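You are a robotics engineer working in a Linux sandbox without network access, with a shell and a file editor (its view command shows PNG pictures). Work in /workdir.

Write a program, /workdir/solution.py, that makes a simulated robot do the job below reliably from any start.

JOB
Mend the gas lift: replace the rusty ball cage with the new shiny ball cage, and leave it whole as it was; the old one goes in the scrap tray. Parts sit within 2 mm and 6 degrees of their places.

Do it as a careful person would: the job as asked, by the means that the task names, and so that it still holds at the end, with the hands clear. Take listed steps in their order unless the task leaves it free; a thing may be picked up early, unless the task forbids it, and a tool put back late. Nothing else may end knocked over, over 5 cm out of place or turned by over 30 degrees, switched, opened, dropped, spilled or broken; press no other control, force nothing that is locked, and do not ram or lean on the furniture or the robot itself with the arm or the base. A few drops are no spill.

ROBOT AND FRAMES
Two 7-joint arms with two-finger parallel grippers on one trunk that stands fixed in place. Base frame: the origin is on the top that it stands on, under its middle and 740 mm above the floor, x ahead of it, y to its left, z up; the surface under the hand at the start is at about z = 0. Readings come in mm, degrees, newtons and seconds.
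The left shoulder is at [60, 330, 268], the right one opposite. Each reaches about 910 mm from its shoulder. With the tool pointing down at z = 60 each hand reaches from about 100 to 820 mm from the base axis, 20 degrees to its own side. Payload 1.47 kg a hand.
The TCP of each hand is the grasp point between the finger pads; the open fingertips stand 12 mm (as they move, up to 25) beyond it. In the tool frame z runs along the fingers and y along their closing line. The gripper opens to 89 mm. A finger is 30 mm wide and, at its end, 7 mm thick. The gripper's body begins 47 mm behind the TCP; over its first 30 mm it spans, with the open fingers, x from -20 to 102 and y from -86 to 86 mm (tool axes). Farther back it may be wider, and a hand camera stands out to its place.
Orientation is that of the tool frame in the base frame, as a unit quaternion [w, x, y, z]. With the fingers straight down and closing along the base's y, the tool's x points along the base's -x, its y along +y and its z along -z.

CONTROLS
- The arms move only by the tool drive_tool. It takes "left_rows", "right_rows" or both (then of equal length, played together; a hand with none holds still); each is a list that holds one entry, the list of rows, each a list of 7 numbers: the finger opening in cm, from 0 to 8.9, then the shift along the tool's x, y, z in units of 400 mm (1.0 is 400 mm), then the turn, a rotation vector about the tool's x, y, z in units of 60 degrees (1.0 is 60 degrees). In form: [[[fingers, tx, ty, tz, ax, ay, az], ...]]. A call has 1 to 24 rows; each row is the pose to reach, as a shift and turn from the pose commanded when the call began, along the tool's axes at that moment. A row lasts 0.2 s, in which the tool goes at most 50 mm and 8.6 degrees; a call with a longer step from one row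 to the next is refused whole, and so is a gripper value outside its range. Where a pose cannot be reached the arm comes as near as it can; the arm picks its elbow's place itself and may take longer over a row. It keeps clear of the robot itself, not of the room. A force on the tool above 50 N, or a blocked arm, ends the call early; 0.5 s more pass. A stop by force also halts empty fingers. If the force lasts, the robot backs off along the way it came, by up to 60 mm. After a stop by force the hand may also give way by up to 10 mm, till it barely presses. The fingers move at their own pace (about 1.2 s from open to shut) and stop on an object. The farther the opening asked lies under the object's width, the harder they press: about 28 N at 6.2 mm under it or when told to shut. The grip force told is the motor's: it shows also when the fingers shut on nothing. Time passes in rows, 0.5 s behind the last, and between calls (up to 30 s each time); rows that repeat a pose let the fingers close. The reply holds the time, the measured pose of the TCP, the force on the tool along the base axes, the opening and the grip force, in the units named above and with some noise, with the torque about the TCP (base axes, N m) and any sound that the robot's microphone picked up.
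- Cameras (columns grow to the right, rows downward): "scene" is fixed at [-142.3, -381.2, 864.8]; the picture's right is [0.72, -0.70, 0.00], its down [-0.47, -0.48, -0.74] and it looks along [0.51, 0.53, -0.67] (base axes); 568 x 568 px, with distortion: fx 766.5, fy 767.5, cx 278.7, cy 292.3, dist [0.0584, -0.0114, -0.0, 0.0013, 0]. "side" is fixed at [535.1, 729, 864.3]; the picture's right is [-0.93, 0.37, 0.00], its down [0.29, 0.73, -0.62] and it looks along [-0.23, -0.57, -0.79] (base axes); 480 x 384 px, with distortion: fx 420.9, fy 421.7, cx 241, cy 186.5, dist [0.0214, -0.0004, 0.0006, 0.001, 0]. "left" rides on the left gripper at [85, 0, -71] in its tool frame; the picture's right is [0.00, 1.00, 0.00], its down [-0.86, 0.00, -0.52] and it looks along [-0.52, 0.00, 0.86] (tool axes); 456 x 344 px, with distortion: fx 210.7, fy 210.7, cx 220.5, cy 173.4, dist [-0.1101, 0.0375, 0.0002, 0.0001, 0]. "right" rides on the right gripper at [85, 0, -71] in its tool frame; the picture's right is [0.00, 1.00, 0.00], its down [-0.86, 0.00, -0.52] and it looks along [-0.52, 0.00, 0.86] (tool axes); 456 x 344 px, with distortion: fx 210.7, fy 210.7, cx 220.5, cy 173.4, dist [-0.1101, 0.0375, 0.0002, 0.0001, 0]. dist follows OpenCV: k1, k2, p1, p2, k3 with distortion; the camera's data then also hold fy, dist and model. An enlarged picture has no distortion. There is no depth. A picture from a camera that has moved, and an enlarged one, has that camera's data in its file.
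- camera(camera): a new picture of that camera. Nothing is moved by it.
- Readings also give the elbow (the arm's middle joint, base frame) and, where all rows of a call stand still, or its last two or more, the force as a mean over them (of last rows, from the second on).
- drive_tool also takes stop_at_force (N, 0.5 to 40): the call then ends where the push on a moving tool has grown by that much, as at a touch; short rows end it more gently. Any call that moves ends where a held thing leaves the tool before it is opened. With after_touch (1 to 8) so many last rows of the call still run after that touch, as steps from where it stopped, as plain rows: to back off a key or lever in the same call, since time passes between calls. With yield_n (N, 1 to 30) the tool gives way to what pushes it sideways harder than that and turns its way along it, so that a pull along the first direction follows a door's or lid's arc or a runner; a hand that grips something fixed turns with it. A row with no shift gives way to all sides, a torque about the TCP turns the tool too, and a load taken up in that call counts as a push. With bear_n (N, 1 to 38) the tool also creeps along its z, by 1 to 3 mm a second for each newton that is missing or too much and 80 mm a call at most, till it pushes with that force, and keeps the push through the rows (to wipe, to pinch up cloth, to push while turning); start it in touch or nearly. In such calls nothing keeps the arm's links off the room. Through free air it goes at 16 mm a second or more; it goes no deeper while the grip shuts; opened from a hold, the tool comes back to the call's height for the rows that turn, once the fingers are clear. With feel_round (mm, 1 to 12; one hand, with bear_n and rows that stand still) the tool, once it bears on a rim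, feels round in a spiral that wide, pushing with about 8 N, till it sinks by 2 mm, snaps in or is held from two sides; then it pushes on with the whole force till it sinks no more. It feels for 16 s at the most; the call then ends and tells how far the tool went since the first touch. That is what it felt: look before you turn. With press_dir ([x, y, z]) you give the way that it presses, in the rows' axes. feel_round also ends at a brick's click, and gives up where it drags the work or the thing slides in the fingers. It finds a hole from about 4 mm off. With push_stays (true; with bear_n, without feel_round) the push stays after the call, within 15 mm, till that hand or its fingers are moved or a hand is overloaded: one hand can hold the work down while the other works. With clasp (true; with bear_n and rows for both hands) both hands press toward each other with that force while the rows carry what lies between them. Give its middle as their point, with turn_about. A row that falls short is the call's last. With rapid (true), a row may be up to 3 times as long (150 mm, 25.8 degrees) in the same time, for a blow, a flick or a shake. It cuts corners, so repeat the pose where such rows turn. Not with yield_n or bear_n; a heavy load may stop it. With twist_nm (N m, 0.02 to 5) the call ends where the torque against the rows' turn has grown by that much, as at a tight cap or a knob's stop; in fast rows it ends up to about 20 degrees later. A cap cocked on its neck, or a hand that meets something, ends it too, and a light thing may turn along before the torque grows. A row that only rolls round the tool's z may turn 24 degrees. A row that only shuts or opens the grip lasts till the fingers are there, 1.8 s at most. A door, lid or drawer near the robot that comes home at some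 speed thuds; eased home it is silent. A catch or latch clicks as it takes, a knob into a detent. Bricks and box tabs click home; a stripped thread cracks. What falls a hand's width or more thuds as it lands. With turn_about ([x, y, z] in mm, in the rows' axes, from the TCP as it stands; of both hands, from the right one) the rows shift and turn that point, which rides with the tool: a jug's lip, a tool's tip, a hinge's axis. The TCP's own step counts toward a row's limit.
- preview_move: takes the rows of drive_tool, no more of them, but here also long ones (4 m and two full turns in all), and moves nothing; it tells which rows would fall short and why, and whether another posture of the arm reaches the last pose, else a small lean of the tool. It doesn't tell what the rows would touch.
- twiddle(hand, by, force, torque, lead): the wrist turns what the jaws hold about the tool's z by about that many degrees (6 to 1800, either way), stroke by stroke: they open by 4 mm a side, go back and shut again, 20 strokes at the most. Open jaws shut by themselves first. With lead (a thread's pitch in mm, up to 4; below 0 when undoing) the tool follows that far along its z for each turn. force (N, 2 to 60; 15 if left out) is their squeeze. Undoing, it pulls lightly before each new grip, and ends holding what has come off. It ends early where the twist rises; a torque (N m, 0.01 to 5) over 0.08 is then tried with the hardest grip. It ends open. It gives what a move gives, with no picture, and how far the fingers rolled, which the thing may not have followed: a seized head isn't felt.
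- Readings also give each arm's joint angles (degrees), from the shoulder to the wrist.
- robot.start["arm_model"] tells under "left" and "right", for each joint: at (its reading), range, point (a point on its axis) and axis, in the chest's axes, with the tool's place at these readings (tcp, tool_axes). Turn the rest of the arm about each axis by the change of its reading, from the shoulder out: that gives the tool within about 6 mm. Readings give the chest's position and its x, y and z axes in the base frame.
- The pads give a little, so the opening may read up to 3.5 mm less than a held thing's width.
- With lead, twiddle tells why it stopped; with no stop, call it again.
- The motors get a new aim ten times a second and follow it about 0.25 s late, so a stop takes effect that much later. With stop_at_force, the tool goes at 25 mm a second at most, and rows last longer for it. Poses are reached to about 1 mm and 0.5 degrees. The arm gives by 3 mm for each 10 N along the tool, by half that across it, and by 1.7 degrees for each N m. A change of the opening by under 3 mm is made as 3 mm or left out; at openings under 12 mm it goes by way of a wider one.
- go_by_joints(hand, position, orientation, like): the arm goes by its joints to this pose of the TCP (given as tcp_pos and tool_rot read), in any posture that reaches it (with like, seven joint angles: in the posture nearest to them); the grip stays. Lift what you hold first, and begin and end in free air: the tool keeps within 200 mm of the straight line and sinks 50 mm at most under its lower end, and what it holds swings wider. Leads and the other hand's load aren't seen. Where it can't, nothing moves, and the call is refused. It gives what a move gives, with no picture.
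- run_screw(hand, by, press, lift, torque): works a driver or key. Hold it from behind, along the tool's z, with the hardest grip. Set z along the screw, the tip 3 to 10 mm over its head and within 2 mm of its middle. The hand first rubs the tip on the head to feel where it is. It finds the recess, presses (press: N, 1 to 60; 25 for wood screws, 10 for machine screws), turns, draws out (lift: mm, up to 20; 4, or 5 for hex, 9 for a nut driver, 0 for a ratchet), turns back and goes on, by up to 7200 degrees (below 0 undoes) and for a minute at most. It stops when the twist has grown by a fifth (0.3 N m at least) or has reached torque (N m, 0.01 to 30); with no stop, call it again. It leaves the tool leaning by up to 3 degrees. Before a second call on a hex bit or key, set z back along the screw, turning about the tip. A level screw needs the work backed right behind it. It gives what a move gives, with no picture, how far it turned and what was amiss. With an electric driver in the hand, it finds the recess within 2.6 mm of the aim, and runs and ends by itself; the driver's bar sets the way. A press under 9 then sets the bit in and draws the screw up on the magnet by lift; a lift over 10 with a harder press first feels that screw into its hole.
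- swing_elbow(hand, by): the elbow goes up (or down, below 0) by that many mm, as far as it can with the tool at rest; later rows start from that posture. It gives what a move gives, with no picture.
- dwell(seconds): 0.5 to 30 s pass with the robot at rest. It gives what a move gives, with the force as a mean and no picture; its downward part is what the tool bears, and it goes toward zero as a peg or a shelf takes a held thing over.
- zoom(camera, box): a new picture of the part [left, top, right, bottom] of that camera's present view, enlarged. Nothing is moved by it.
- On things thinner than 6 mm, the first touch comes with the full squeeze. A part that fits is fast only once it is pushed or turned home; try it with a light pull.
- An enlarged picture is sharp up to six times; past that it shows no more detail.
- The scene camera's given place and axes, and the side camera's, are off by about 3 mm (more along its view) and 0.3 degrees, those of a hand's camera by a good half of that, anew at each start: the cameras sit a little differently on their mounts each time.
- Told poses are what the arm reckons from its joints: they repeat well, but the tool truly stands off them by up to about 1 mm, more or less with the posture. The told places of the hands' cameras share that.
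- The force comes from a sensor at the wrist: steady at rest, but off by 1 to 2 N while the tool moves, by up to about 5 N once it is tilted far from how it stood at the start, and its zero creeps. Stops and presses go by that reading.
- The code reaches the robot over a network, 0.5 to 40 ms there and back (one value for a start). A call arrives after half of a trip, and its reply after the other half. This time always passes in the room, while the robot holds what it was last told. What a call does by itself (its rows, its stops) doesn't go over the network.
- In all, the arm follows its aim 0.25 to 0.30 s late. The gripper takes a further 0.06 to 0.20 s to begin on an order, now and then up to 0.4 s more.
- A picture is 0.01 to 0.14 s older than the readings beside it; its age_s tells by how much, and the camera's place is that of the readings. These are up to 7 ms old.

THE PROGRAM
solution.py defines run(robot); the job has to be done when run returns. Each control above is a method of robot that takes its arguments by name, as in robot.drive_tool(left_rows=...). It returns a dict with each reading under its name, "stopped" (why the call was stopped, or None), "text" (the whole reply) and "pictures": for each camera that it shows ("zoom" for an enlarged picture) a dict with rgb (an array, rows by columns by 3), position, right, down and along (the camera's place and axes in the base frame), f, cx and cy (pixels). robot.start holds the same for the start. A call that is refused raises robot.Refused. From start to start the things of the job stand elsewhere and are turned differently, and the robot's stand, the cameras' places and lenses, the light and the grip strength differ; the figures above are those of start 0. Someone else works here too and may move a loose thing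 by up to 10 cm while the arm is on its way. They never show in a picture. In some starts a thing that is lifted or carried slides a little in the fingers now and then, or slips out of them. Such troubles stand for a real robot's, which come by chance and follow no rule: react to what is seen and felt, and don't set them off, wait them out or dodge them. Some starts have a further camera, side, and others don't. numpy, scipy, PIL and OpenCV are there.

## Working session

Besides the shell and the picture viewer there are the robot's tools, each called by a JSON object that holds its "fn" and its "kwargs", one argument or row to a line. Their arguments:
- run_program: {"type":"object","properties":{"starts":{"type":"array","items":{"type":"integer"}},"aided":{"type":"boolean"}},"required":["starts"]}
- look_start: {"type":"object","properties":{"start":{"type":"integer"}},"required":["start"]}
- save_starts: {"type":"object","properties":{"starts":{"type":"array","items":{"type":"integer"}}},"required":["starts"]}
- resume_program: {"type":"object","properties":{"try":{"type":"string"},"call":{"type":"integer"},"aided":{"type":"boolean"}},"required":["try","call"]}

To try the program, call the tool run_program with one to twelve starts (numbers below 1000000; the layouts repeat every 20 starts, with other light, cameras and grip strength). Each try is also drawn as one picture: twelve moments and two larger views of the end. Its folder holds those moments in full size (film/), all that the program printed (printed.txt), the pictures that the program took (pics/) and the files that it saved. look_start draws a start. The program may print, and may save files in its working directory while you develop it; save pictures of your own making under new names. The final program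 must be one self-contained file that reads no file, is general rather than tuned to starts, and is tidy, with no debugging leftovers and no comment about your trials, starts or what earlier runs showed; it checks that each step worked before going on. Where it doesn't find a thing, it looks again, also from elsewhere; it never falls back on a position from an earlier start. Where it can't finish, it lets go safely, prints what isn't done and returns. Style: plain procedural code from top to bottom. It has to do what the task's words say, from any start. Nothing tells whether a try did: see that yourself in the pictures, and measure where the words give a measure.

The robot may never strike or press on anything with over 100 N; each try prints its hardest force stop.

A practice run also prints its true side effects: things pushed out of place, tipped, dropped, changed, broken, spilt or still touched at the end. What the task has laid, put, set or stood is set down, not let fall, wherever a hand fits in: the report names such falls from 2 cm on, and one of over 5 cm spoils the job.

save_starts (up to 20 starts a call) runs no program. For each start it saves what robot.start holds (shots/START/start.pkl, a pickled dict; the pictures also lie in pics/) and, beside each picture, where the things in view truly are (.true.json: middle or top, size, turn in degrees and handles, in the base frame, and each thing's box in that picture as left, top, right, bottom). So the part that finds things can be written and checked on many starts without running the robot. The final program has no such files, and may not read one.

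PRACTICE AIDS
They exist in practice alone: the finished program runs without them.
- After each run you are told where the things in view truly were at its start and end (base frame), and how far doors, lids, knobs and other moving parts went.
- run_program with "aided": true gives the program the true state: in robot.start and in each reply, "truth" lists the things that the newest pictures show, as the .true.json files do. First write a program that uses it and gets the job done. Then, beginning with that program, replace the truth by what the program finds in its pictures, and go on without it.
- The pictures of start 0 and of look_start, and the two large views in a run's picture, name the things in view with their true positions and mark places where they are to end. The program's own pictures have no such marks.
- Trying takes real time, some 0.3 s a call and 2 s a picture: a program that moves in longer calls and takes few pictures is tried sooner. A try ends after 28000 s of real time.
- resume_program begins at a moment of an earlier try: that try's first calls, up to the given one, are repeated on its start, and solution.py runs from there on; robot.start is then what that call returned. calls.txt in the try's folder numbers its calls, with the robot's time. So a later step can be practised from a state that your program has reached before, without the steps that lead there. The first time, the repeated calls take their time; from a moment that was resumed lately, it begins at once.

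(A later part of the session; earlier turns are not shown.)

View /workdir/pics/all_scene.png

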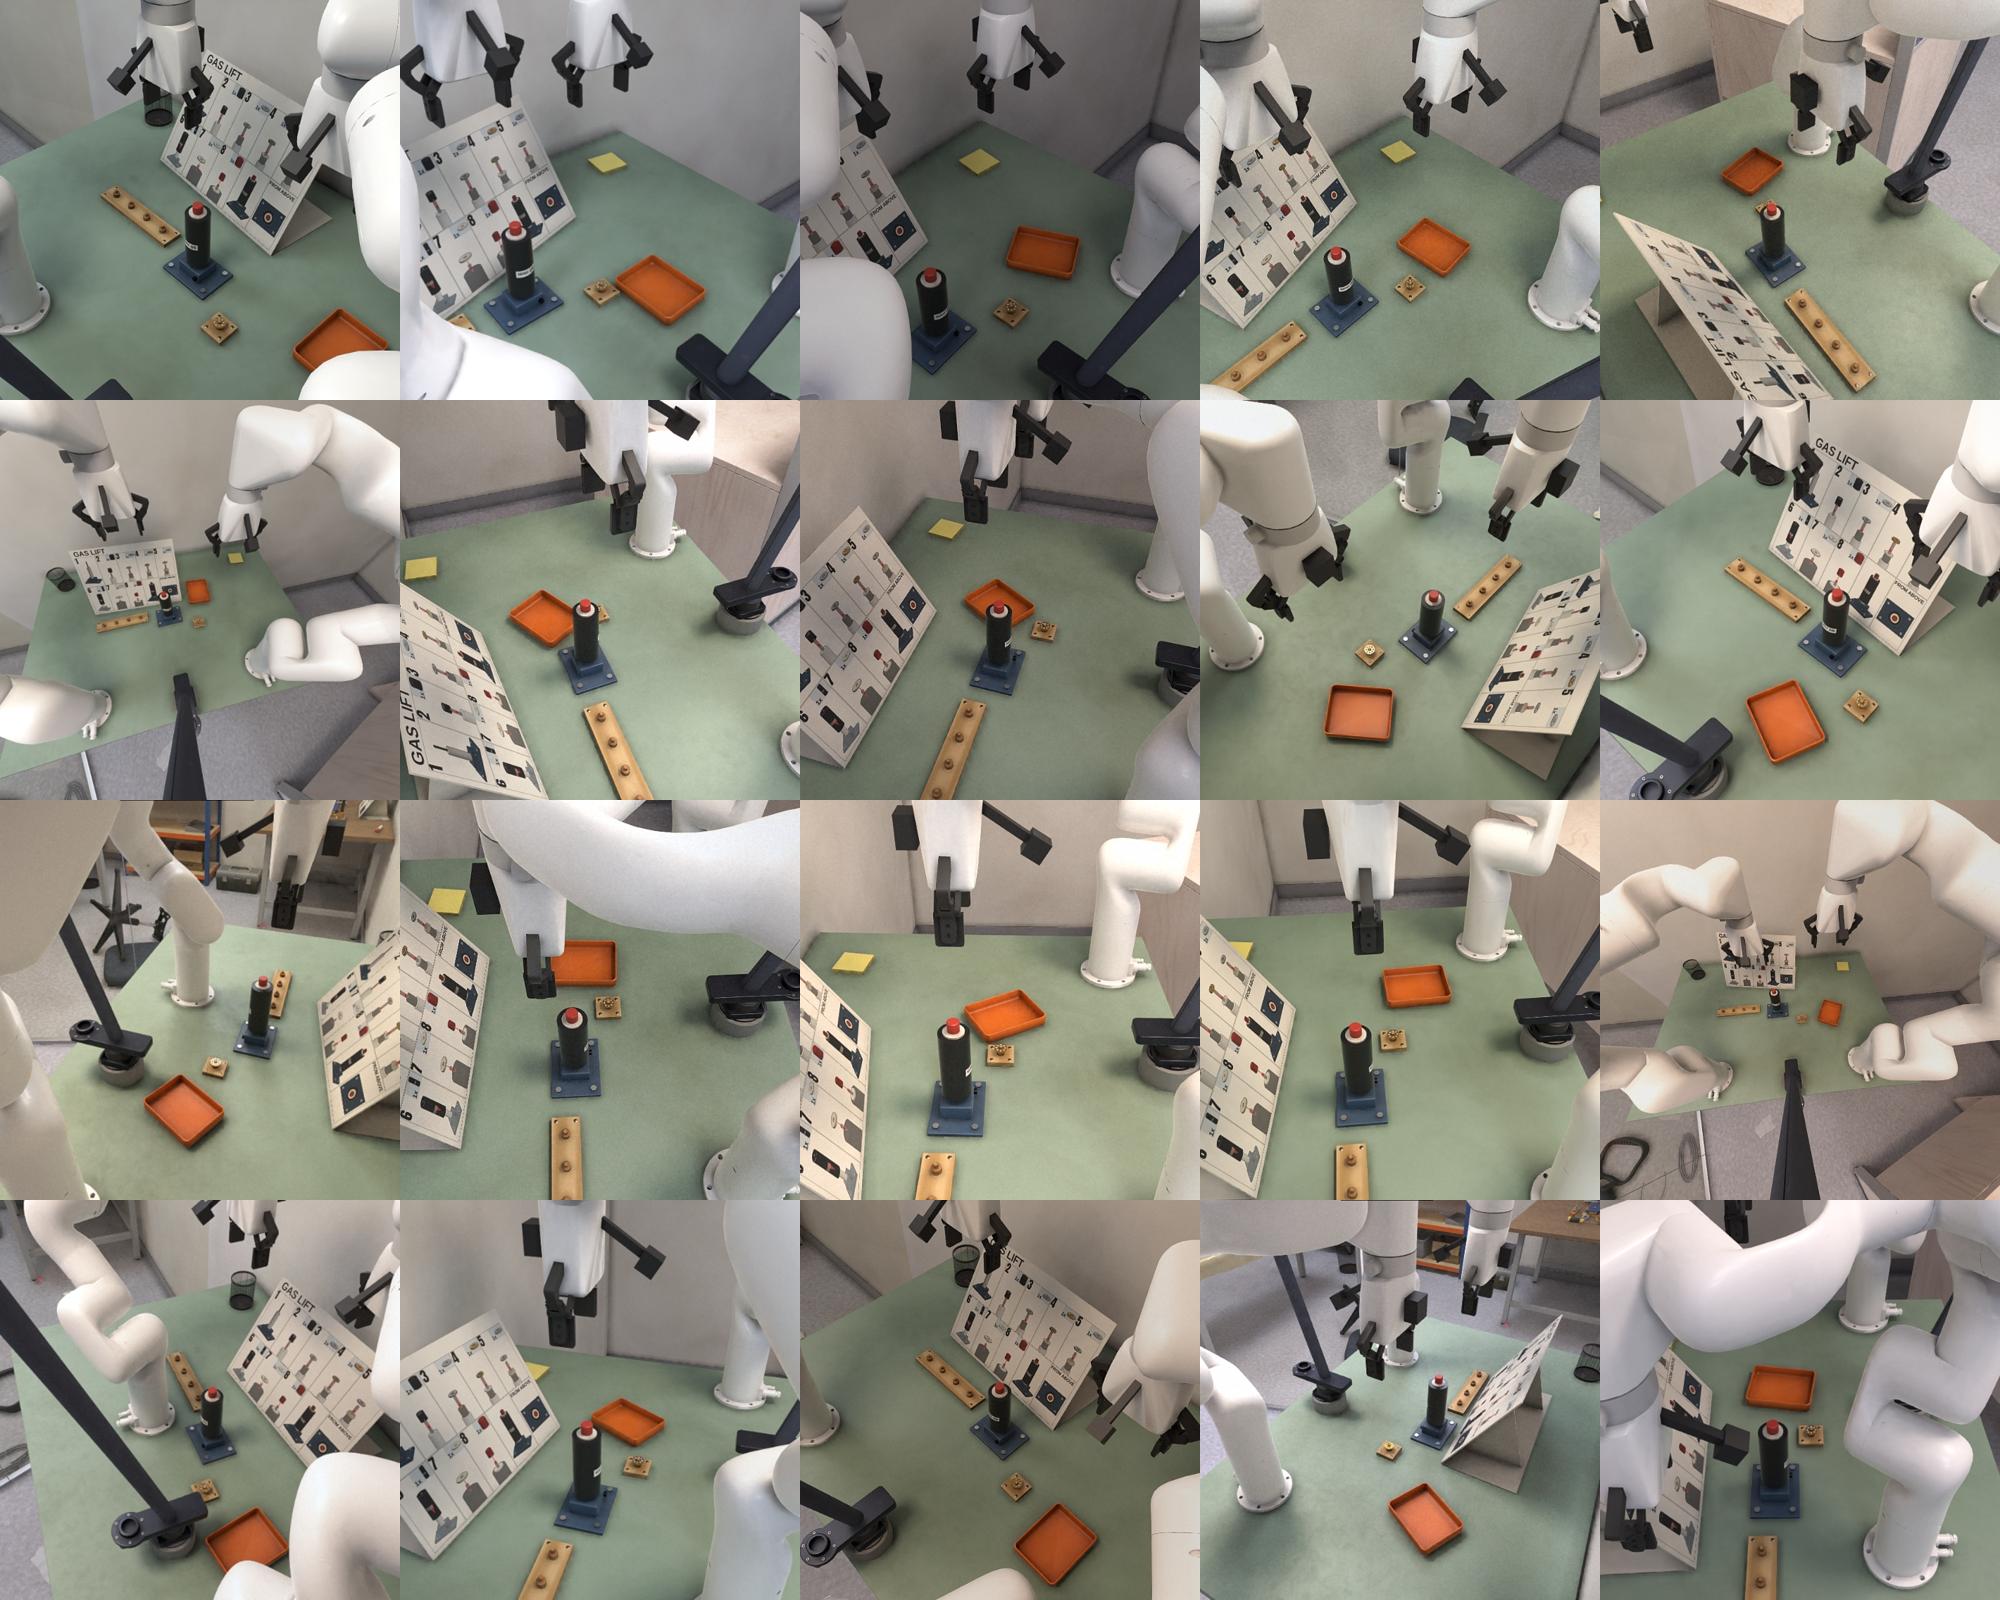

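```bash
cd /workdir; cat > solution.py <<'EOF'
from PIL import Image
def run(robot):
    def z(cam, box, name):
        r = robot.zoom(camera=cam, box=box)
        p = r['pictures']['zoom']
        print(name, p['rgb'].shape, {k: v for k, v in p.items() if k != 'rgb'})
        print(r['text'])
        Image.fromarray(p['rgb']).save(name + '.png')
    z('scene', [220, 60, 480, 370], 'leaf')
    z('scene', [240, 100, 360, 220], 'leaf1')
    z('scene', [320, 130, 440, 250], 'leaf2')
    z('scene', [225, 170, 345, 290], 'leaf3')
    z('scene', [310, 220, 430, 340], 'leaf4')
    z('scene', [220, 270, 350, 430], 'lift')
    z('scene', [265, 420, 360, 515], 'cage')
    z('scene', [135, 245, 265, 375], 'rack')
    z('left', [150, 160, 355, 315], 'leafL')
    z('left', [160, 80, 240, 160], 'liftL')
    z('side', [40, 140, 190, 384], 'leafS')
EOF
```

```text
(no output)
```

{"fn": "run_program", "kwargs": {
  "starts": [0],
  "aided": true
}}

```text
start 0: the program ran to its end; ended at 1 s after 11 calls; force stops 0; side effects: none; picture: runs/002_start0/film.png
truly, at the start (base frame, mm): shiny ball cage middle [305.0, 20.0, 25.0], turned -90.0 degrees; lift tube middle [375.0, 150.0, 107.0], turned -90.0 degrees; end washer middle [375.0, 150.0, 171.0], turned -90.0 degrees; retaining cap middle [375.0, 150.0, 183.0], turned -90.0 degrees; scrap tray top [425.0, -164.0, 4.0], turned -92.0 degrees; scrap tray middle [425.0, -164.0, 13.0], turned -92.0 degrees; leaflet middle [638.0, 270.0, 133.0], turned -97.0 degrees
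truly, at the end (base frame, mm): shiny ball cage middle [305.0, 20.0, 25.0], turned -90.0 degrees; lift tube middle [375.0, 150.0, 107.0], turned -90.0 degrees; end washer middle [375.0, 150.0, 171.0], turned -90.0 degrees; retaining cap middle [375.0, 150.0, 183.0], turned -90.0 degrees; scrap tray top [425.0, -164.0, 4.0], turned -92.0 degrees; scrap tray middle [425.0, -164.0, 13.0], turned -92.0 degrees; leaflet middle [638.0, 270.0, 133.0], turned -97.0 degrees
6739]), 'f': 3641.4, 'cx': -195.6, 'cy': 767.9, 'age_s': 0.08}
4.75 times; it has an f, cx and cy of its own
leaf3 (568, 568, 3) {'position': array([-142.3, -381.2,  864.8]), 'right': array([ 0.7178, -0.6963,  0.    ]), 'down': array([-0.4692, -0.4837, -0.7388]), 'along': array([ 0.5144,  0.5303, -0.6739]), 'f': 3629.1, 'cx': 254.2, 'cy': 578.0, 'age_s': 0.097}
4.73 times; it has an f, cx and cy of its own
leaf4 (568, 568, 3) {'position': array([-142.3, -381.2,  864.8]), 'right': array([ 0.7178, -0.6963,  0.    ]), 'down': array([-0.4692, -0.4837, -0.7388]), 'along': array([ 0.5144,  0.5303, -0.6739]), 'f': 3636.5, 'cx': -148.2, 'cy': 342.1, 'age_s': 0.079}
4.74 times; it has an f, cx and cy of its own
lift (568, 568, 3) {'position': array([-142.3, -381.2,  864.8]), 'right': array([ 0.7178, -0.6963,  0.    ]), 'down': array([-0.4692, -0.4837, -0.7388]), 'along': array([ 0.5144,  0.5303, -0.6739]), 'f': 2729.7, 'cx': 261.6, 'cy': 79.1, 'age_s': 0.106}
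3.56 times; it has an f, cx and cy of its own
cage (568, 568, 3) {'position': array([-142.3, -381.2,  864.8]), 'right': array([ 0.7178, -0.6963,  0.    ]), 'down': array([-0.4692, -0.4837, -0.7388]), 'along': array([ 0.5144,  0.5303, -0.6739]), 'f': 4593.2, 'cx': 82.0, 'cy': -760.5, 'age_s': 0.088}
5.99 times; it has an f, cx and cy of its own
rack (568, 568, 3) {'position': array([-142.3, -381.2,  864.8]), 'right': array([ 0.7178, -0.6963,  0.    ]), 'down': array([-0.4692, -0.4837, -0.7388]), 'along': array([ 0.5144,  0.5303, -0.6739]), 'f': 3353.4, 'cx': 627.8, 'cy': 206.7, 'age_s': 0.104}
4.37 times; it has an f, cx and cy of its own
leafL (347, 456, 3) {'position': array([263.4, 181.4, 467.5]), 'right': array([-1.8e-03,  1.0e+00,  8.0e-04]), 'down': array([0.8557, 0.0011, 0.5174]), 'along': array([ 0.5174,  0.0016, -0.8557]), 'f': 437.8, 'cx': 154.8, 'cy': 29.4, 'age_s': 0.092}
2.08 times; it has an f, cx and cy of its own
liftL (347, 456, 3) {'position': array([263.4, 181.4, 467.5]), 'right': array([-1.8e-03,  1.0e+00,  8.0e-04]), 'down': array([0.8557, 0.0011, 0.5174]), 'along': array([ 0.5174,  0.0016, -0.8557]), 'f': 881.7, 'cx': 316.6, 'cy': 402.8, 'age_s': 0.105}
4.18 times; it has an f, cx and cy of its own
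leafS (384, 480, 3) {'position': array([535.1, 729. , 864.3]), 'right': array([-0.9306,  0.3659,  0.    ]), 'down': array([ 0.2879,  0.7322, -0.6173]), 'along': array([-0.2259, -0.5745, -0.7868]), 'f': 666.7, 'cx': 392.1, 'cy': 73.3, 'age_s': 0.081}
1.58 times; it has an f, cx and cy of its own
```

```bash
cd /workdir; ls -R runs/002_start0; python3 -c "
from PIL import Image
d='runs/002_start0/'
W=Image.new('RGB',(568*3,568*2))
for i,n in enumerate(['leaf1','leaf2','lift','leaf3','leaf4','cage']):
    W.paste(Image.open(d+n+'.png'),((i%3)*568,(i//3)*568))
W.save('pics/a.png')
"
```

```text
runs/002_start0:
cage.png
calls.txt
film
film.png
leaf.png
leaf1.png
leaf2.png
leaf3.png
leaf4.png
leafL.png
leafS.png
lift.png
liftL.png
pics
printed.txt
rack.png
solution.py

runs/002_start0/film:
00_0s.png
01_0s.png
02_0s.png
03_0s.png
04_0s.png
05_0s.png
06_1s.png
07_1s.png
08_1s.png
09_1s.png
10_1s.png
11_1s.png

runs/002_start0/pics:
000_left.json
000_left.png
000_right.json
000_right.png
000_scene.json
000_scene.png
000_side.json
000_side.png
001_zoom.json
001_zoom.png
002_zoom.json
002_zoom.png
003_zoom.json
003_zoom.png
004_zoom.json
004_zoom.png
005_zoom.json
005_zoom.png
006_zoom.json
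006_zoom.png
007_zoom.json
007_zoom.png
008_zoom.json
008_zoom.png
009_zoom.json
009_zoom.png
010_zoom.json
010_zoom.png
011_zoom.json
011_zoom.png
```

View /workdir/pics/a.png

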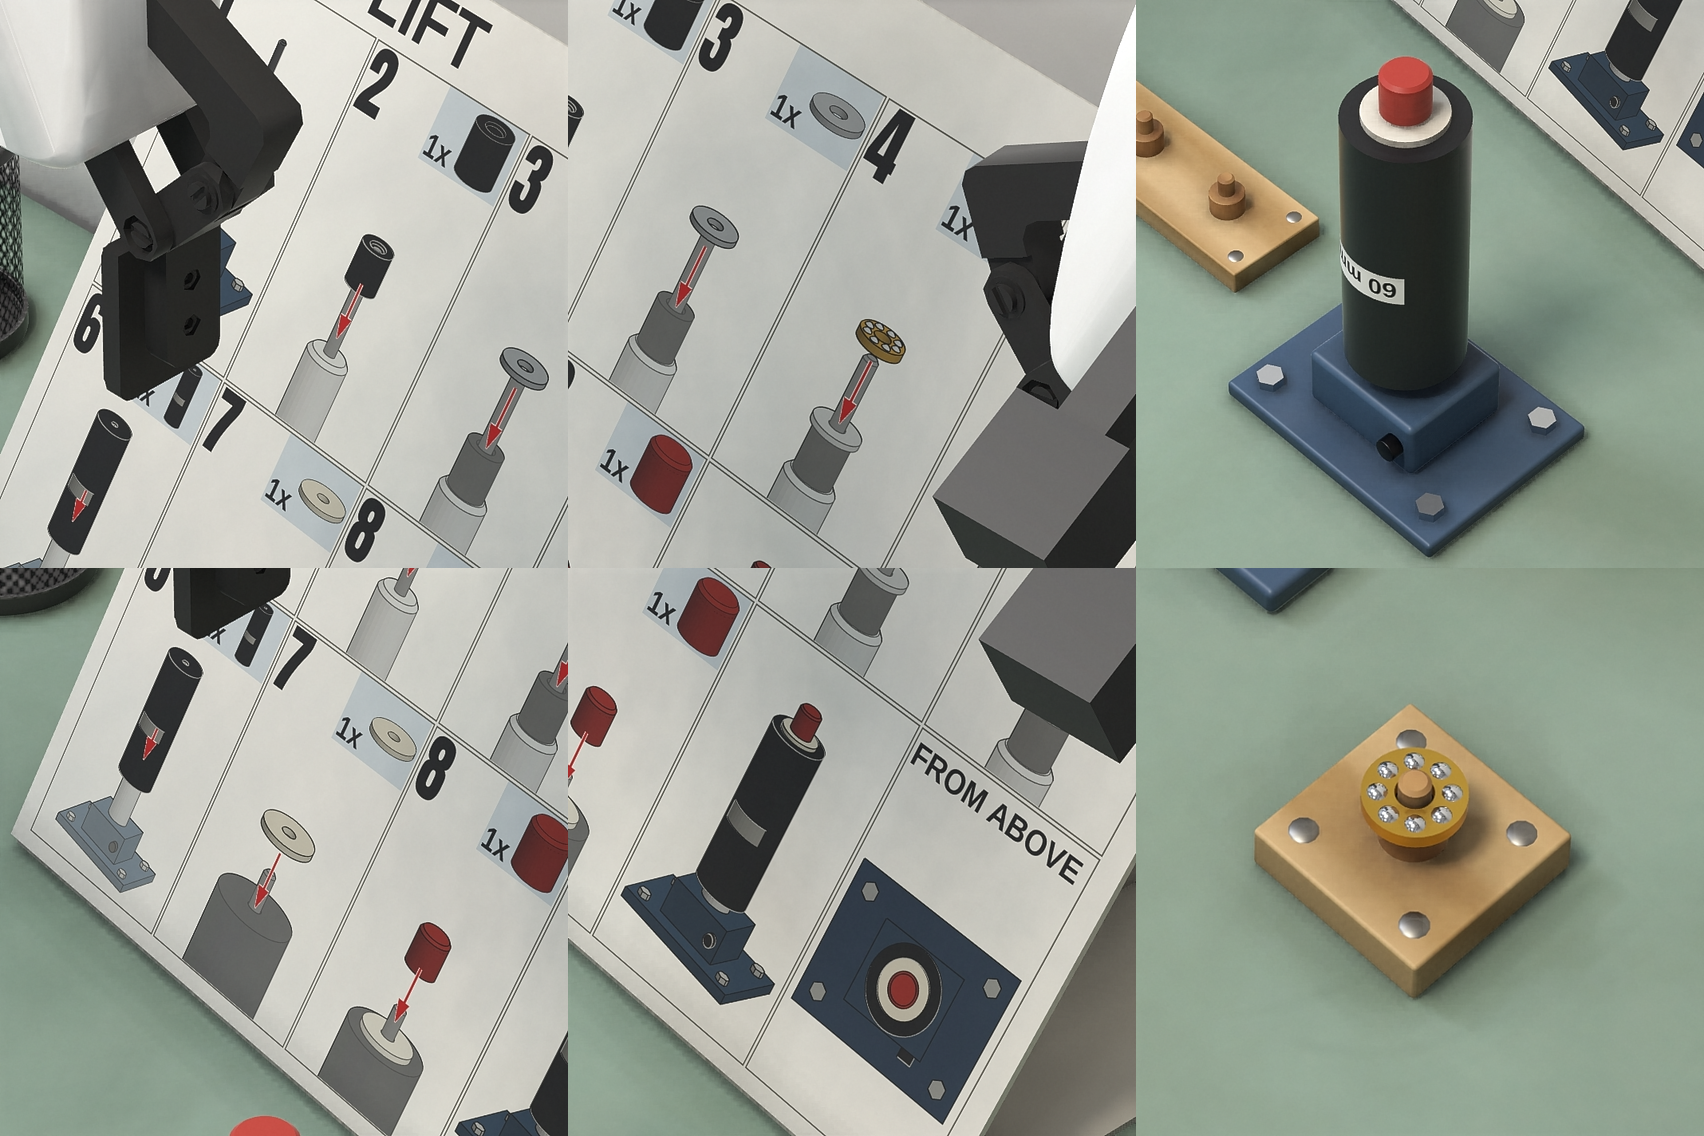

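```bash
mkdir -p /workdir/dev; cd /workdir/dev; cat > lib.py <<'EOF'
import numpy as np, cv2, pickle
from PIL import Image
from scipy.spatial.transform import Rotation as Rot
np.set_printoptions(precision=2, suppress=True, linewidth=200)
S = {}
def init(robot):
    S['r'] = robot; S['last'] = robot.start; S['n'] = 0
    S['grip'] = {h: robot.start[h + '_finger_gap'] for h in ('left', 'right')}
def keep(r):
    if 'left_tcp_pos' in r: S['last'] = r
    return r
def pos(h): return np.array(S['last'][h + '_tcp_pos'], float)
def rot(h):
    w, x, y, z = S['last'][h + '_tool_rot']
    return Rot.from_quat([x, y, z, w]).as_matrix()
def force(h): return np.array(S['last'][h + '_contact_force'], float)
def down(yaw=0., pitch=0.):
    return Rot.from_euler('z', yaw, degrees=True).as_matrix() @ Rot.from_euler('y', pitch, degrees=True).as_matrix() @ np.diag([-1., 1, -1])
def show(h, tag=''):
    r = S['last']
    e = Rot.from_matrix(rot(h) @ down().T).as_rotvec(degrees=True)
    print(f"[{r['clock']:.1f}] {tag} {h} p={pos(h)} rot={e} F={force(h)} T={r[h+'_wrist_torque']} gap={r[h+'_finger_gap']} gf={r[h+'_gripper_force']} stop={r['stopped']}")
def drive(h, rows, **kw):
    return keep(S['r'].drive_tool(**{h + '_rows': [rows]}, **kw))
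def move(h, p=None, R=None, grip=None, step=40., hold=0, tag='', **kw):
    if grip is not None: S['grip'][h] = grip
    g = min(8.9, S['grip'][h] / 10)
    while True:
        p0, R0 = pos(h), rot(h)
        d = R0.T @ (np.array(p, float) - p0) if p is not None else np.zeros(3)
        w = Rot.from_matrix(R0.T @ R).as_rotvec(degrees=True) if R is not None else np.zeros(3)
        n = max(1, int(np.ceil(max(np.linalg.norm(d) / step, np.linalg.norm(w) / 8))))
        m = min(n, 24 - hold)
        rows = [[g, *(d * (i + 1) / n / 400), *(w * (i + 1) / n / 60)] for i in range(m)]
        if m == n: rows += [rows[-1]] * hold
        r = drive(h, [[float(v) for v in row] for row in rows], **kw)
        if m == n or r['stopped']: break
    show(h, tag)
    return r
def rel(h, d, grip=None, step=40., hold=0, tag='', **kw):
    return move(h, pos(h) + np.array(d, float), None, grip, step, hold, tag, **kw)
def grip(h, g, n=1, tag='grip', **kw):
    S['grip'][h] = g
    r = drive(h, [[g / 10, 0, 0, 0, 0, 0, 0]] * n, **kw)
    show(h, tag); return r
def save(p, name):
    Image.fromarray(p['rgb']).save(name + '.png')
    pickle.dump({'pic': p, 'last': {k: v for k, v in S['last'].items() if k != 'pictures'}}, open(name + '.pkl', 'wb'))
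def snap(cam, name):
    r = S['r'].camera(camera=cam); p = r['pictures'][cam]; save(p, name)
    if 'truth' in r: truth(r)
    return p
def truth(r):
    t = r['truth']
    if isinstance(t, dict): t = t.get('things', t)
    for o in t: print('    T', {k: v for k, v in o.items() if k != 'box'})
def project(p, X):
    X = np.atleast_2d(np.array(X, float)) - p['position']
    c = X @ np.array([p['right'], p['down'], p['along']]).T
    x, y = c[:, 0] / c[:, 2], c[:, 1] / c[:, 2]
    if 'dist' in p:
        k1, k2, p1, p2, k3 = p['dist']; r2 = x * x + y * y
        s = 1 + k1 * r2 + k2 * r2 ** 2 + k3 * r2 ** 3
        x, y = x * s + 2 * p1 * x * y + p2 * (r2 + 2 * x * x), y * s + p1 * (r2 + 2 * y * y) + 2 * p2 * x * y
    return np.c_[p['cx'] + p['f'] * x, p['cy'] + p.get('fy', p['f']) * y]
def campose(cam):
    p = dict(S['r'].start['pictures'][cam])
    if cam in ('left', 'right'):
        st = S['r'].start
        w, x, y, z = st[cam + '_tool_rot']; R0 = Rot.from_quat([x, y, z, w]).as_matrix()
        D = rot(cam) @ R0.T
        p['position'] = pos(cam) + D @ (p['position'] - np.array(st[cam + '_tcp_pos']))
        for k in ('right', 'down', 'along'): p[k] = D @ p[k]
    return p
def zoom_at(cam, X, name, mag=4.):
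    p = campose(cam); H, W = p['rgb'].shape[:2]
    u, v = project(p, X)[0]
    w, hh = W / mag / 2, H / mag / 2
    u = min(max(u, w), W - w); v = min(max(v, hh), H - hh)
    r = S['r'].zoom(camera=cam, box=[int(round(a)) for a in (u - w, v - hh, u + w, v + hh)])
    q = r['pictures']['zoom']; save(q, name); return q
def thing(name, r=None):
    t = (r or S['r'].start)['truth']
    if isinstance(t, dict): t = t.get('things', t)
    return [o for o in t if o['name'] == name][0]
EOF
cat > mk.sh <<'EOF'
#!/bin/bash
cat /workdir/dev/lib.py /workdir/dev/$1 > /workdir/solution.py
EOF
chmod +x mk.sh
cat > sheet.py <<'EOF'
import sys
from PIL import Image, ImageDraw
d=sys.argv[1]; cols=int(sys.argv[2]); names=sys.argv[3:]
ims=[Image.open(f'{d}/{n}.png').convert('RGB') for n in names]
w=max(i.width for i in ims); h=max(i.height for i in ims)
rows=(len(ims)+cols-1)//cols
W=Image.new('RGB',(w*cols,h*rows))
for i,(im,n) in enumerate(zip(ims,names)):
    W.paste(im,((i%cols)*w,(i//cols)*h)); ImageDraw.Draw(W).text(((i%cols)*w+3,(i//cols)*h+3),n,fill=(255,255,0))
W.save('/workdir/pics/a.png')
EOF
cat > e1.py <<'EOF'
def run(robot):
    init(robot)
    L = np.array(thing('lift tube')['centre'][:2])
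    h = 'left'
    r = move(h, [L[0] + 20, L[1] + 100, 330], down(0, -25), tag='leaf')
    print(r['text']); print(r.keys(), r['pictures'].keys())
    snap(h, 'leafA')
    p = robot.zoom(camera=h, box=[60, 40, 400, 296])['pictures']['zoom']; save(p, 'leafB')
    move(h, [L[0], L[1], 260], down(), tag='above')
    move(h, [L[0], L[1], 260], down(), tag='above2')
    snap(h, 'above'); zoom_at(h, [*L, 180], 'abovez', 4)
    move(h, [L[0], L[1] + 200, 260], down(), tag='rack')
    move(h, [L[0], L[1] + 200, 120], down(), tag='rack')
    snap(h, 'rackA')
    zoom_at(h, [L[0], L[1] + 200, 20], 'rackz', 4)
    # fingertip length by opening
    T = np.array([L[0] - 110, L[1] + 80])
    move(h, [*T, 120], down()); move(h, [*T, 40], down())
    for g in (89, 70, 60, 50, 44, 34, 24, 20, 10, 0):
        grip(h, g)
        move(h, [*T, 0], down(), step=4, stop_at_force=3, tag=f'touch {g}')
        print(S['last']['text'][-300:] if g == 89 else '')
        keep(robot.dwell(seconds=0.5)); show(h, 'dwell')
        rel(h, [0, 0, 12])
    rel(h, [0, 0, 60])
    snap(h, 'shut')
EOF
./mk.sh e1.py
```

```text
(no output)
```

{"fn": "run_program", "kwargs": {
  "starts": [0],
  "aided": true
}}

```text
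start 0: the program ran to its end; ended at 56 s after 55 calls; force stops 0; side effects: none; picture: runs/003_start0/film.png
truly, at the start (base frame, mm): shiny ball cage middle [305.0, 20.0, 25.0], turned -90.0 degrees; lift tube middle [375.0, 150.0, 107.0], turned -90.0 degrees; end washer middle [375.0, 150.0, 171.0], turned -90.0 degrees; retaining cap middle [375.0, 150.0, 183.0], turned -90.0 degrees; scrap tray top [425.0, -164.0, 4.0], turned -92.0 degrees; scrap tray middle [425.0, -164.0, 13.0], turned -92.0 degrees; leaflet middle [638.0, 270.0, 133.0], turned -97.0 degrees
truly, at the end (base frame, mm): shiny ball cage middle [305.0, 20.0, 25.0], turned -90.0 degrees; lift tube middle [375.0, 150.0, 107.0], turned -90.0 degrees; end washer middle [375.0, 150.0, 171.0], turned -90.0 degrees; retaining cap middle [375.0, 150.0, 183.0], turned -90.0 degrees; scrap tray top [425.0, -164.0, 4.0], turned -92.0 degrees; leaflet middle [638.0, 270.0, 133.0], turned -97.0 degrees; scrap tray middle [425.0, -164.0, 13.0], turned -92.0 degrees
6.2]  left p=[264.6 229.9  37.5] rot=[0. 0. 0.] F=[0.1 0.1 0.2] T=[-0.02, 0.02, 0.0] gap=19.6 gf=0.0 stop=None
[47.1] grip left p=[264.7 229.9  37.5] rot=[0. 0. 0.] F=[0.2 0.1 0. ] T=[-0.02, 0.03, -0.01] gap=9.2 gf=0.0 stop=None
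[48.7] touch 10 left p=[265.  230.1  25.1] rot=[0. 0. 0.] F=[-0.2  0.   0.5] T=[0.0, 0.02, 0.0] gap=9.2 gf=0.1 stop=stopped in row 5 (left hand): the force on the tool changed by as much as was asked; the commanded pose now lies on the row's line, as far along as the tool got

[49.7] dwell left p=[265.  230.2  25.1] rot=[0. 0. 0.] F=[0.3 0.  0.3] T=[-0.02, 0.03, 0.0] gap=9.2 gf=0.0 stop=None
[50.4]  left p=[264.8 230.1  36.7] rot=[ 0.   -0.11  0.  ] F=[0.2 0.2 0. ] T=[-0.03, 0.02, 0.0] gap=9.2 gf=0.0 stop=None
[51.5] grip left p=[265.  230.1  36.7] rot=[ 0.   -0.11  0.  ] F=[ 0.2  0.2 -0.1] T=[-0.03, 0.03, 0.01] gap=0.0 gf=20.5 stop=None
[53.1] touch 0 left p=[265.4 229.9  24.4] rot=[0. 0. 0.] F=[ 0.3 -0.3  0.6] T=[-0.03, 0.04, 0.01] gap=0.0 gf=21.1 stop=stopped in row 5 (left hand): the force on the tool changed by as much as was asked; the commanded pose now lies on the row's line, as far along as the tool got

[54.1] dwell left p=[265.3 230.   24.4] rot=[ 0.   -0.11  0.  ] F=[ 0.2 -0.2  0.3] T=[-0.01, 0.01, 0.01] gap=0.0 gf=20.8 stop=None
[54.9]  left p=[264.7 230.1  36.6] rot=[-0.11 -0.11  0.  ] F=[ 0.1 -0.1 -0.3] T=[0.01, 0.03, 0.0] gap=0.0 gf=20.8 stop=None
[55.8]  left p=[264.3 230.1  96. ] rot=[-0.11 -0.23  0.  ] F=[ 0.3  0.1 -0.1] T=[-0.03, 0.04, 0.01] gap=0.0 gf=21.1 stop=None
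    T {'name': 'shiny ball cage', 'centre': [305.0, 20.0, 25.0], 'size': [24.0, 24.0, 6.0], 'yaw': -90.0, 'tilt': 0, 'foot_top_z': [22.0, 28.0]}
    T {'name': 'lift tube', 'centre': [375.0, 150.0, 107.0], 'size': [50.0, 50.0, 125.0], 'yaw': -90.0, 'tilt': 0, 'foot_top_z': [45.0, 170.0]}
    T {'name': 'end washer', 'centre': [375.0, 150.0, 171.0], 'size': [34.0, 34.0, 3.0], 'yaw': -90.0, 'tilt': 0, 'foot_top_z': [170.0, 173.0]}
    T {'name': 'retaining cap', 'centre': [375.0, 150.0, 183.0], 'size': [20.0, 20.0, 18.0], 'yaw': -90.0, 'tilt': 0, 'foot_top_z': [174.0, 192.0]}
    T {'name': 'scrap tray', 'top': [425.0, -164.0, 4.0], 'size': [98.0, 128.0], 'yaw': -92.0}
    T {'name': 'leaflet', 'centre': [638.0, 270.0, 133.0], 'size': [420.0, 193.0, 265.0], 'yaw': -97.0, 'tilt': 0, 'foot_top_z': [0.0, 265.0]}
    T {'name': 'scrap tray', 'centre': [425.0, -164.0, 13.0], 'size': [110.0, 140.0, 25.0], 'yaw': -92.0, 'tilt': 0, 'foot_top_z': [0.0, 25.0]}
```

```bash
cd /workdir; grep -v '^    T' runs/003_start0/printed.txt | cut -c1-170 | head -90; python3 dev/sheet.py runs/003_start0 3 leafA leafB above abovez rackA shut
```

```text
[1.4] leaf left p=[395.6 249.9 330.3] rot=[ -0.12 -24.82   0.  ] F=[ 0.1 -0.2 -0.2] T=[0.03, 0.01, 0.0] gap=88.8 gf=0.0 stop=None
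clock: 1.4
left_tcp_pos: [395.6, 249.9, 330.3]
left_tool_rot: [0.215, 0.0, 0.977, -0.001]
left_contact_force: [0.1, -0.2, -0.2]
left_wrist_torque: [0.03, 0.01, 0.0]
left_finger_gap: 88.8
left_gripper_force: 0.0
left_joint angles: [57.1, -53.1, -26.4, 143.9, -38.3, 68.2, -134.1]
left_elbow: [-31.8, 516.0, 482.0]
right_tcp_pos: [377.3, -105.0, 391.6]
right_tool_rot: [0.0, 0.0, 1.0, 0.0]
right_contact_force: [0.0, 0.0, -0.1]
right_wrist_torque: [0.01, 0.0, 0.01]
right_finger_gap: 88.8
right_gripper_force: 0.0
right_joint angles: [50.0, -16.4, -11.9, 106.5, -3.4, 89.6, -141.4]
right_elbow: [47.0, -363.0, 564.0]
left joints allow a turn about the tool's z of: [60.0, -360.0]
chest position: [0.0, -0.0, 267.8]
chest axes: [[1.0, 0.0, 0.0], [0.0, 1.0, 0.0], [0.0, 0.0, 1.0]]
dict_keys(['stopped', 'text', 'clock', 'left_tcp_pos', 'left_tool_rot', 'left_contact_force', 'left_wrist_torque', 'left_finger_gap', 'left_gripper_force', 'left_joint an
[2.9] above left p=[374.6 150.4 259.4] rot=[ 0.46 -0.23  0.23] F=[0.1 0.1 0.2] T=[-0.02, 0.01, 0.0] gap=88.8 gf=0.0 stop=None
[3.6] above2 left p=[374.9 149.4 260.2] rot=[-0.46  0.11 -0.11] F=[ 0.1 -0.1  0.2] T=[-0.01, 0.0, 0.0] gap=88.8 gf=0.1 stop=None
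[6.3] rack left p=[375.9 349.6 260.5] rot=[ 0.    0.   -0.23] F=[0. 0. 0.] T=[0.0, -0.01, 0.0] gap=88.8 gf=0.0 stop=None
[7.6] rack left p=[375.4 350.3 120.1] rot=[ 0.23 -0.11  0.23] F=[ 0.  -0.2 -0.1] T=[0.02, -0.01, 0.0] gap=88.8 gf=0.1 stop=None
[9.5]  left p=[263.9 230.7 120.3] rot=[-0.11  0.   -0.11] F=[0.2 0.1 0. ] T=[-0.02, 0.02, -0.01] gap=88.8 gf=0.0 stop=None
[10.6]  left p=[266.1 229.5  40.4] rot=[ 0.    0.23 -0.11] F=[ 0.1  0.2 -0.1] T=[-0.04, 0.02, 0.0] gap=88.8 gf=0.0 stop=None
[12.1] grip left p=[265.7 229.4  39. ] rot=[-0.11  0.11 -0.11] F=[ 0.1 -0.2  0. ] T=[0.02, 0.0, 0.01] gap=88.8 gf=0.2 stop=None
[14.4] touch 89 left p=[265.  229.6  12.3] rot=[ 0.    0.   -0.11] F=[-0.2 -0.5  1.7] T=[0.05, 0.01, 0.01] gap=88.8 gf=0.0 stop=stopped in row 9 (left hand): the force on
rn about the tool's z of: [70.0, -340.0]
chest position: [0.0, -0.0, 267.8]
chest axes: [[1.0, 0.0, 0.0], [0.0, 1.0, 0.0], [0.0, 0.0, 1.0]]
stopped in row 9 (left hand): the force on the tool changed by as much as was asked; the commanded pose now lies on the row's line, as far along as the tool got
[15.4] dwell left p=[265.  229.7  12.3] rot=[-0.11  0.   -0.11] F=[ 0.2 -0.4  1. ] T=[0.03, 0.0, -0.01] gap=88.8 gf=0.0 stop=None
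[16.1]  left p=[264.7 229.9  23.4] rot=[-0.23  0.   -0.11] F=[ 0.1  0.1 -0.2] T=[-0.04, 0.02, -0.01] gap=88.8 gf=0.1 stop=None
[17.3] grip left p=[264.7 229.9  23.4] rot=[-0.23  0.    0.46] F=[ 0.1  0.1 -0.1] T=[-0.03, 0.02, -0.01] gap=69.9 gf=0.1 stop=None
[18.5] touch 70 left p=[265.7 229.3  20.7] rot=[0.   0.   0.23] F=[-1.9 -0.8  8.6] T=[0.09, 0.09, 0.02] gap=61.0 gf=3.0 stop=stopped in row 3 (left hand): the force on th

[19.5] dwell left p=[265.1 229.8  18.7] rot=[0.   0.   0.23] F=[0.6 0.2 1.1] T=[-0.01, 0.04, -0.01] gap=69.6 gf=0.7 stop=None
[20.2]  left p=[264.7 230.1  30.6] rot=[ 0.   -0.11  0.23] F=[ 0.3  0.1 -0.2] T=[-0.02, 0.04, 0.01] gap=69.6 gf=0.0 stop=None
[21.4] grip left p=[264.8 229.9  30.7] rot=[ 0.   -0.11  0.23] F=[ 0.1  0.  -0.3] T=[-0.01, 0.02, 0.0] gap=59.6 gf=0.3 stop=None
[22.8] touch 60 left p=[265.1 229.8  21. ] rot=[0.   0.   0.23] F=[ 0.2 -0.2  1.1] T=[0.02, 0.04, 0.01] gap=59.6 gf=0.3 stop=stopped in row 5 (left hand): the force on th

[23.8] dwell left p=[265.1 229.8  21. ] rot=[ 0.   -0.11  0.23] F=[ 0.4 -0.3  1. ] T=[-0.01, 0.04, 0.0] gap=59.6 gf=0.0 stop=None
[24.5]  left p=[264.5 230.4  32.9] rot=[ 0.   -0.11  0.23] F=[ 0.1  0.1 -0.2] T=[-0.02, 0.03, 0.01] gap=59.6 gf=0.1 stop=None
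[25.5] grip left p=[264.7 230.3  33. ] rot=[ 0.   -0.11 -0.11] F=[ 0.1  0.  -0.1] T=[-0.01, 0.02, 0.0] gap=49.6 gf=0.1 stop=None
[26.9] touch 50 left p=[265.4 229.9  22.9] rot=[ 0.   -0.11 -0.11] F=[ 0.4 -0.8  1.1] T=[0.03, 0.04, 0.01] gap=49.6 gf=0.1 stop=stopped in row 5 (left hand): the force on

[27.9] dwell left p=[265.3 230.   22.9] rot=[ 0.   -0.11 -0.11] F=[ 0.4 -0.3  1. ] T=[0.03, 0.02, 0.0] gap=49.6 gf=0.1 stop=None
[28.6]  left p=[264.8 230.3  35.3] rot=[-0.11 -0.11 -0.11] F=[ 0.1 -0.1 -0.1] T=[0.01, 0.02, 0.0] gap=49.6 gf=0.1 stop=None
[29.6] grip left p=[264.8 230.2  35.1] rot=[ 0.11  0.11 -0.11] F=[ 0.  -0.1  0. ] T=[0.01, 0.0, 0.0] gap=43.7 gf=0.1 stop=None
[31.1] touch 44 left p=[265.  229.9  23.8] rot=[ 0.11  0.   -0.11] F=[0.  0.  0.8] T=[-0.02, 0.01, 0.0] gap=43.7 gf=0.8 stop=stopped in row 5 (left hand): the force on th

[32.1] dwell left p=[265.  229.9  23.8] rot=[ 0.11  0.   -0.11] F=[ 0.6 -0.1  0.8] T=[-0.02, 0.01, 0.01] gap=43.7 gf=0.2 stop=None
[32.8]  left p=[264.7 229.4  35.4] rot=[ 0.11  0.   -0.23] F=[-0.2  0.3 -0.4] T=[-0.03, -0.03, 0.0] gap=43.7 gf=0.0 stop=None
[33.9] grip left p=[264.8 229.5  35.7] rot=[ 0.11  0.   -0.23] F=[ 0.2  0.1 -0.2] T=[-0.02, 0.02, 0.0] gap=33.7 gf=0.1 stop=None
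[35.4] touch 34 left p=[265.2 229.7  24.7] rot=[ 0.11  0.   -0.23] F=[0.1 0.1 0.9] T=[-0.02, 0.04, 0.0] gap=33.7 gf=0.0 stop=stopped in row 5 (left hand): the force on th

[36.4] dwell left p=[265.1 229.7  24.7] rot=[ 0.11  0.   -0.23] F=[0.6 0.  0.9] T=[-0.02, 0.04, 0.01] gap=33.7 gf=0.3 stop=None
[37.1]  left p=[265.4 230.3  36.8] rot=[ 0.11  0.   -0.23] F=[0.4 0.2 0. ] T=[-0.03, 0.05, 0.0] gap=33.7 gf=0.0 stop=None
[38.2] grip left p=[265.5 230.3  36.7] rot=[0.11 0.   0.11] F=[ 0.2  0.1 -0.1] T=[-0.02, 0.03, -0.01] gap=23.7 gf=0.0 stop=None
[39.8] touch 24 left p=[265.2 230.1  25.2] rot=[0.11 0.   0.11] F=[0.1 0.2 1.2] T=[-0.04, 0.04, -0.01] gap=23.7 gf=0.1 stop=stopped in row 5 (left hand): the force on the

[40.8] dwell left p=[265.2 230.1  25.2] rot=[0.11 0.   0.11] F=[0.3 0.  0.6] T=[0.0, 0.03, 0.0] gap=23.7 gf=0.1 stop=None
[41.5]  left p=[265.3 230.1  37.2] rot=[0.   0.   0.11] F=[0. 0. 0.] T=[0.0, 0.01, 0.0] gap=23.7 gf=0.1 stop=None
[42.8] grip left p=[265.3 230.   37.2] rot=[0. 0. 0.] F=[ 0.  -0.2 -0.1] T=[0.02, 0.0, 0.0] gap=19.6 gf=0.1 stop=None
[44.3] touch 20 left p=[265.3 230.2  25.1] rot=[0.11 0.   0.  ] F=[0.  0.1 0.4] T=[-0.02, 0.02, -0.01] gap=19.6 gf=0.1 stop=stopped in row 5 (left hand): the force on the

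[45.3] dwell left p=[265.2 230.3  25.1] rot=[0. 0. 0.] F=[0.2 0.1 0.5] T=[-0.03, 0.02, 0.0] gap=19.6 gf=0.1 stop=None
[46.2]  left p=[264.6 229.9  37.5] rot=[0. 0. 0.] F=[0.1 0.1 0.2] T=[-0.02, 0.02, 0.0] gap=19.6 gf=0.0 stop=None
[47.1] grip left p=[264.7 229.9  37.5] rot=[0. 0. 0.] F=[0.2 0.1 0. ] T=[-0.02, 0.03, -0.01] gap=9.2 gf=0.0 stop=None
[48.7] touch 10 left p=[265.  230.1  25.1] rot=[0. 0. 0.] F=[-0.2  0.   0.5] T=[0.0, 0.02, 0.0] gap=9.2 gf=0.1 stop=stopped in row 5 (left hand): the force on the tool ch

[49.7] dwell left p=[265.  230.2  25.1] rot=[0. 0. 0.] F=[0.3 0.  0.3] T=[-0.02, 0.03, 0.0] gap=9.2 gf=0.0 stop=None
[50.4]  left p=[264.8 230.1  36.7] rot=[ 0.   -0.11  0.  ] F=[0.2 0.2 0. ] T=[-0.03, 0.02, 0.0] gap=9.2 gf=0.0 stop=None
[51.5] grip left p=[265.  230.1  36.7] rot=[ 0.   -0.11  0.  ] F=[ 0.2  0.2 -0.1] T=[-0.03, 0.03, 0.01] gap=0.0 gf=20.5 stop=None
[53.1] touch 0 left p=[265.4 229.9  24.4] rot=[0. 0. 0.] F=[ 0.3 -0.3  0.6] T=[-0.03, 0.04, 0.01] gap=0.0 gf=21.1 stop=stopped in row 5 (left hand): the force on the tool

[54.1] dwell left p=[265.3 230.   24.4] rot=[ 0.   -0.11  0.  ] F=[ 0.2 -0.2  0.3] T=[-0.01, 0.01, 0.01] gap=0.0 gf=20.8 stop=None
[54.9]  left p=[264.7 230.1  36.6] rot=[-0.11 -0.11  0.  ] F=[ 0.1 -0.1 -0.3] T=[0.01, 0.03, 0.0] gap=0.0 gf=20.8 stop=None
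[55.8]  left p=[264.3 230.1  96. ] rot=[-0.11 -0.23  0.  ] F=[ 0.3  0.1 -0.1] T=[-0.03, 0.04, 0.01] gap=0.0 gf=21.1 stop=None
```

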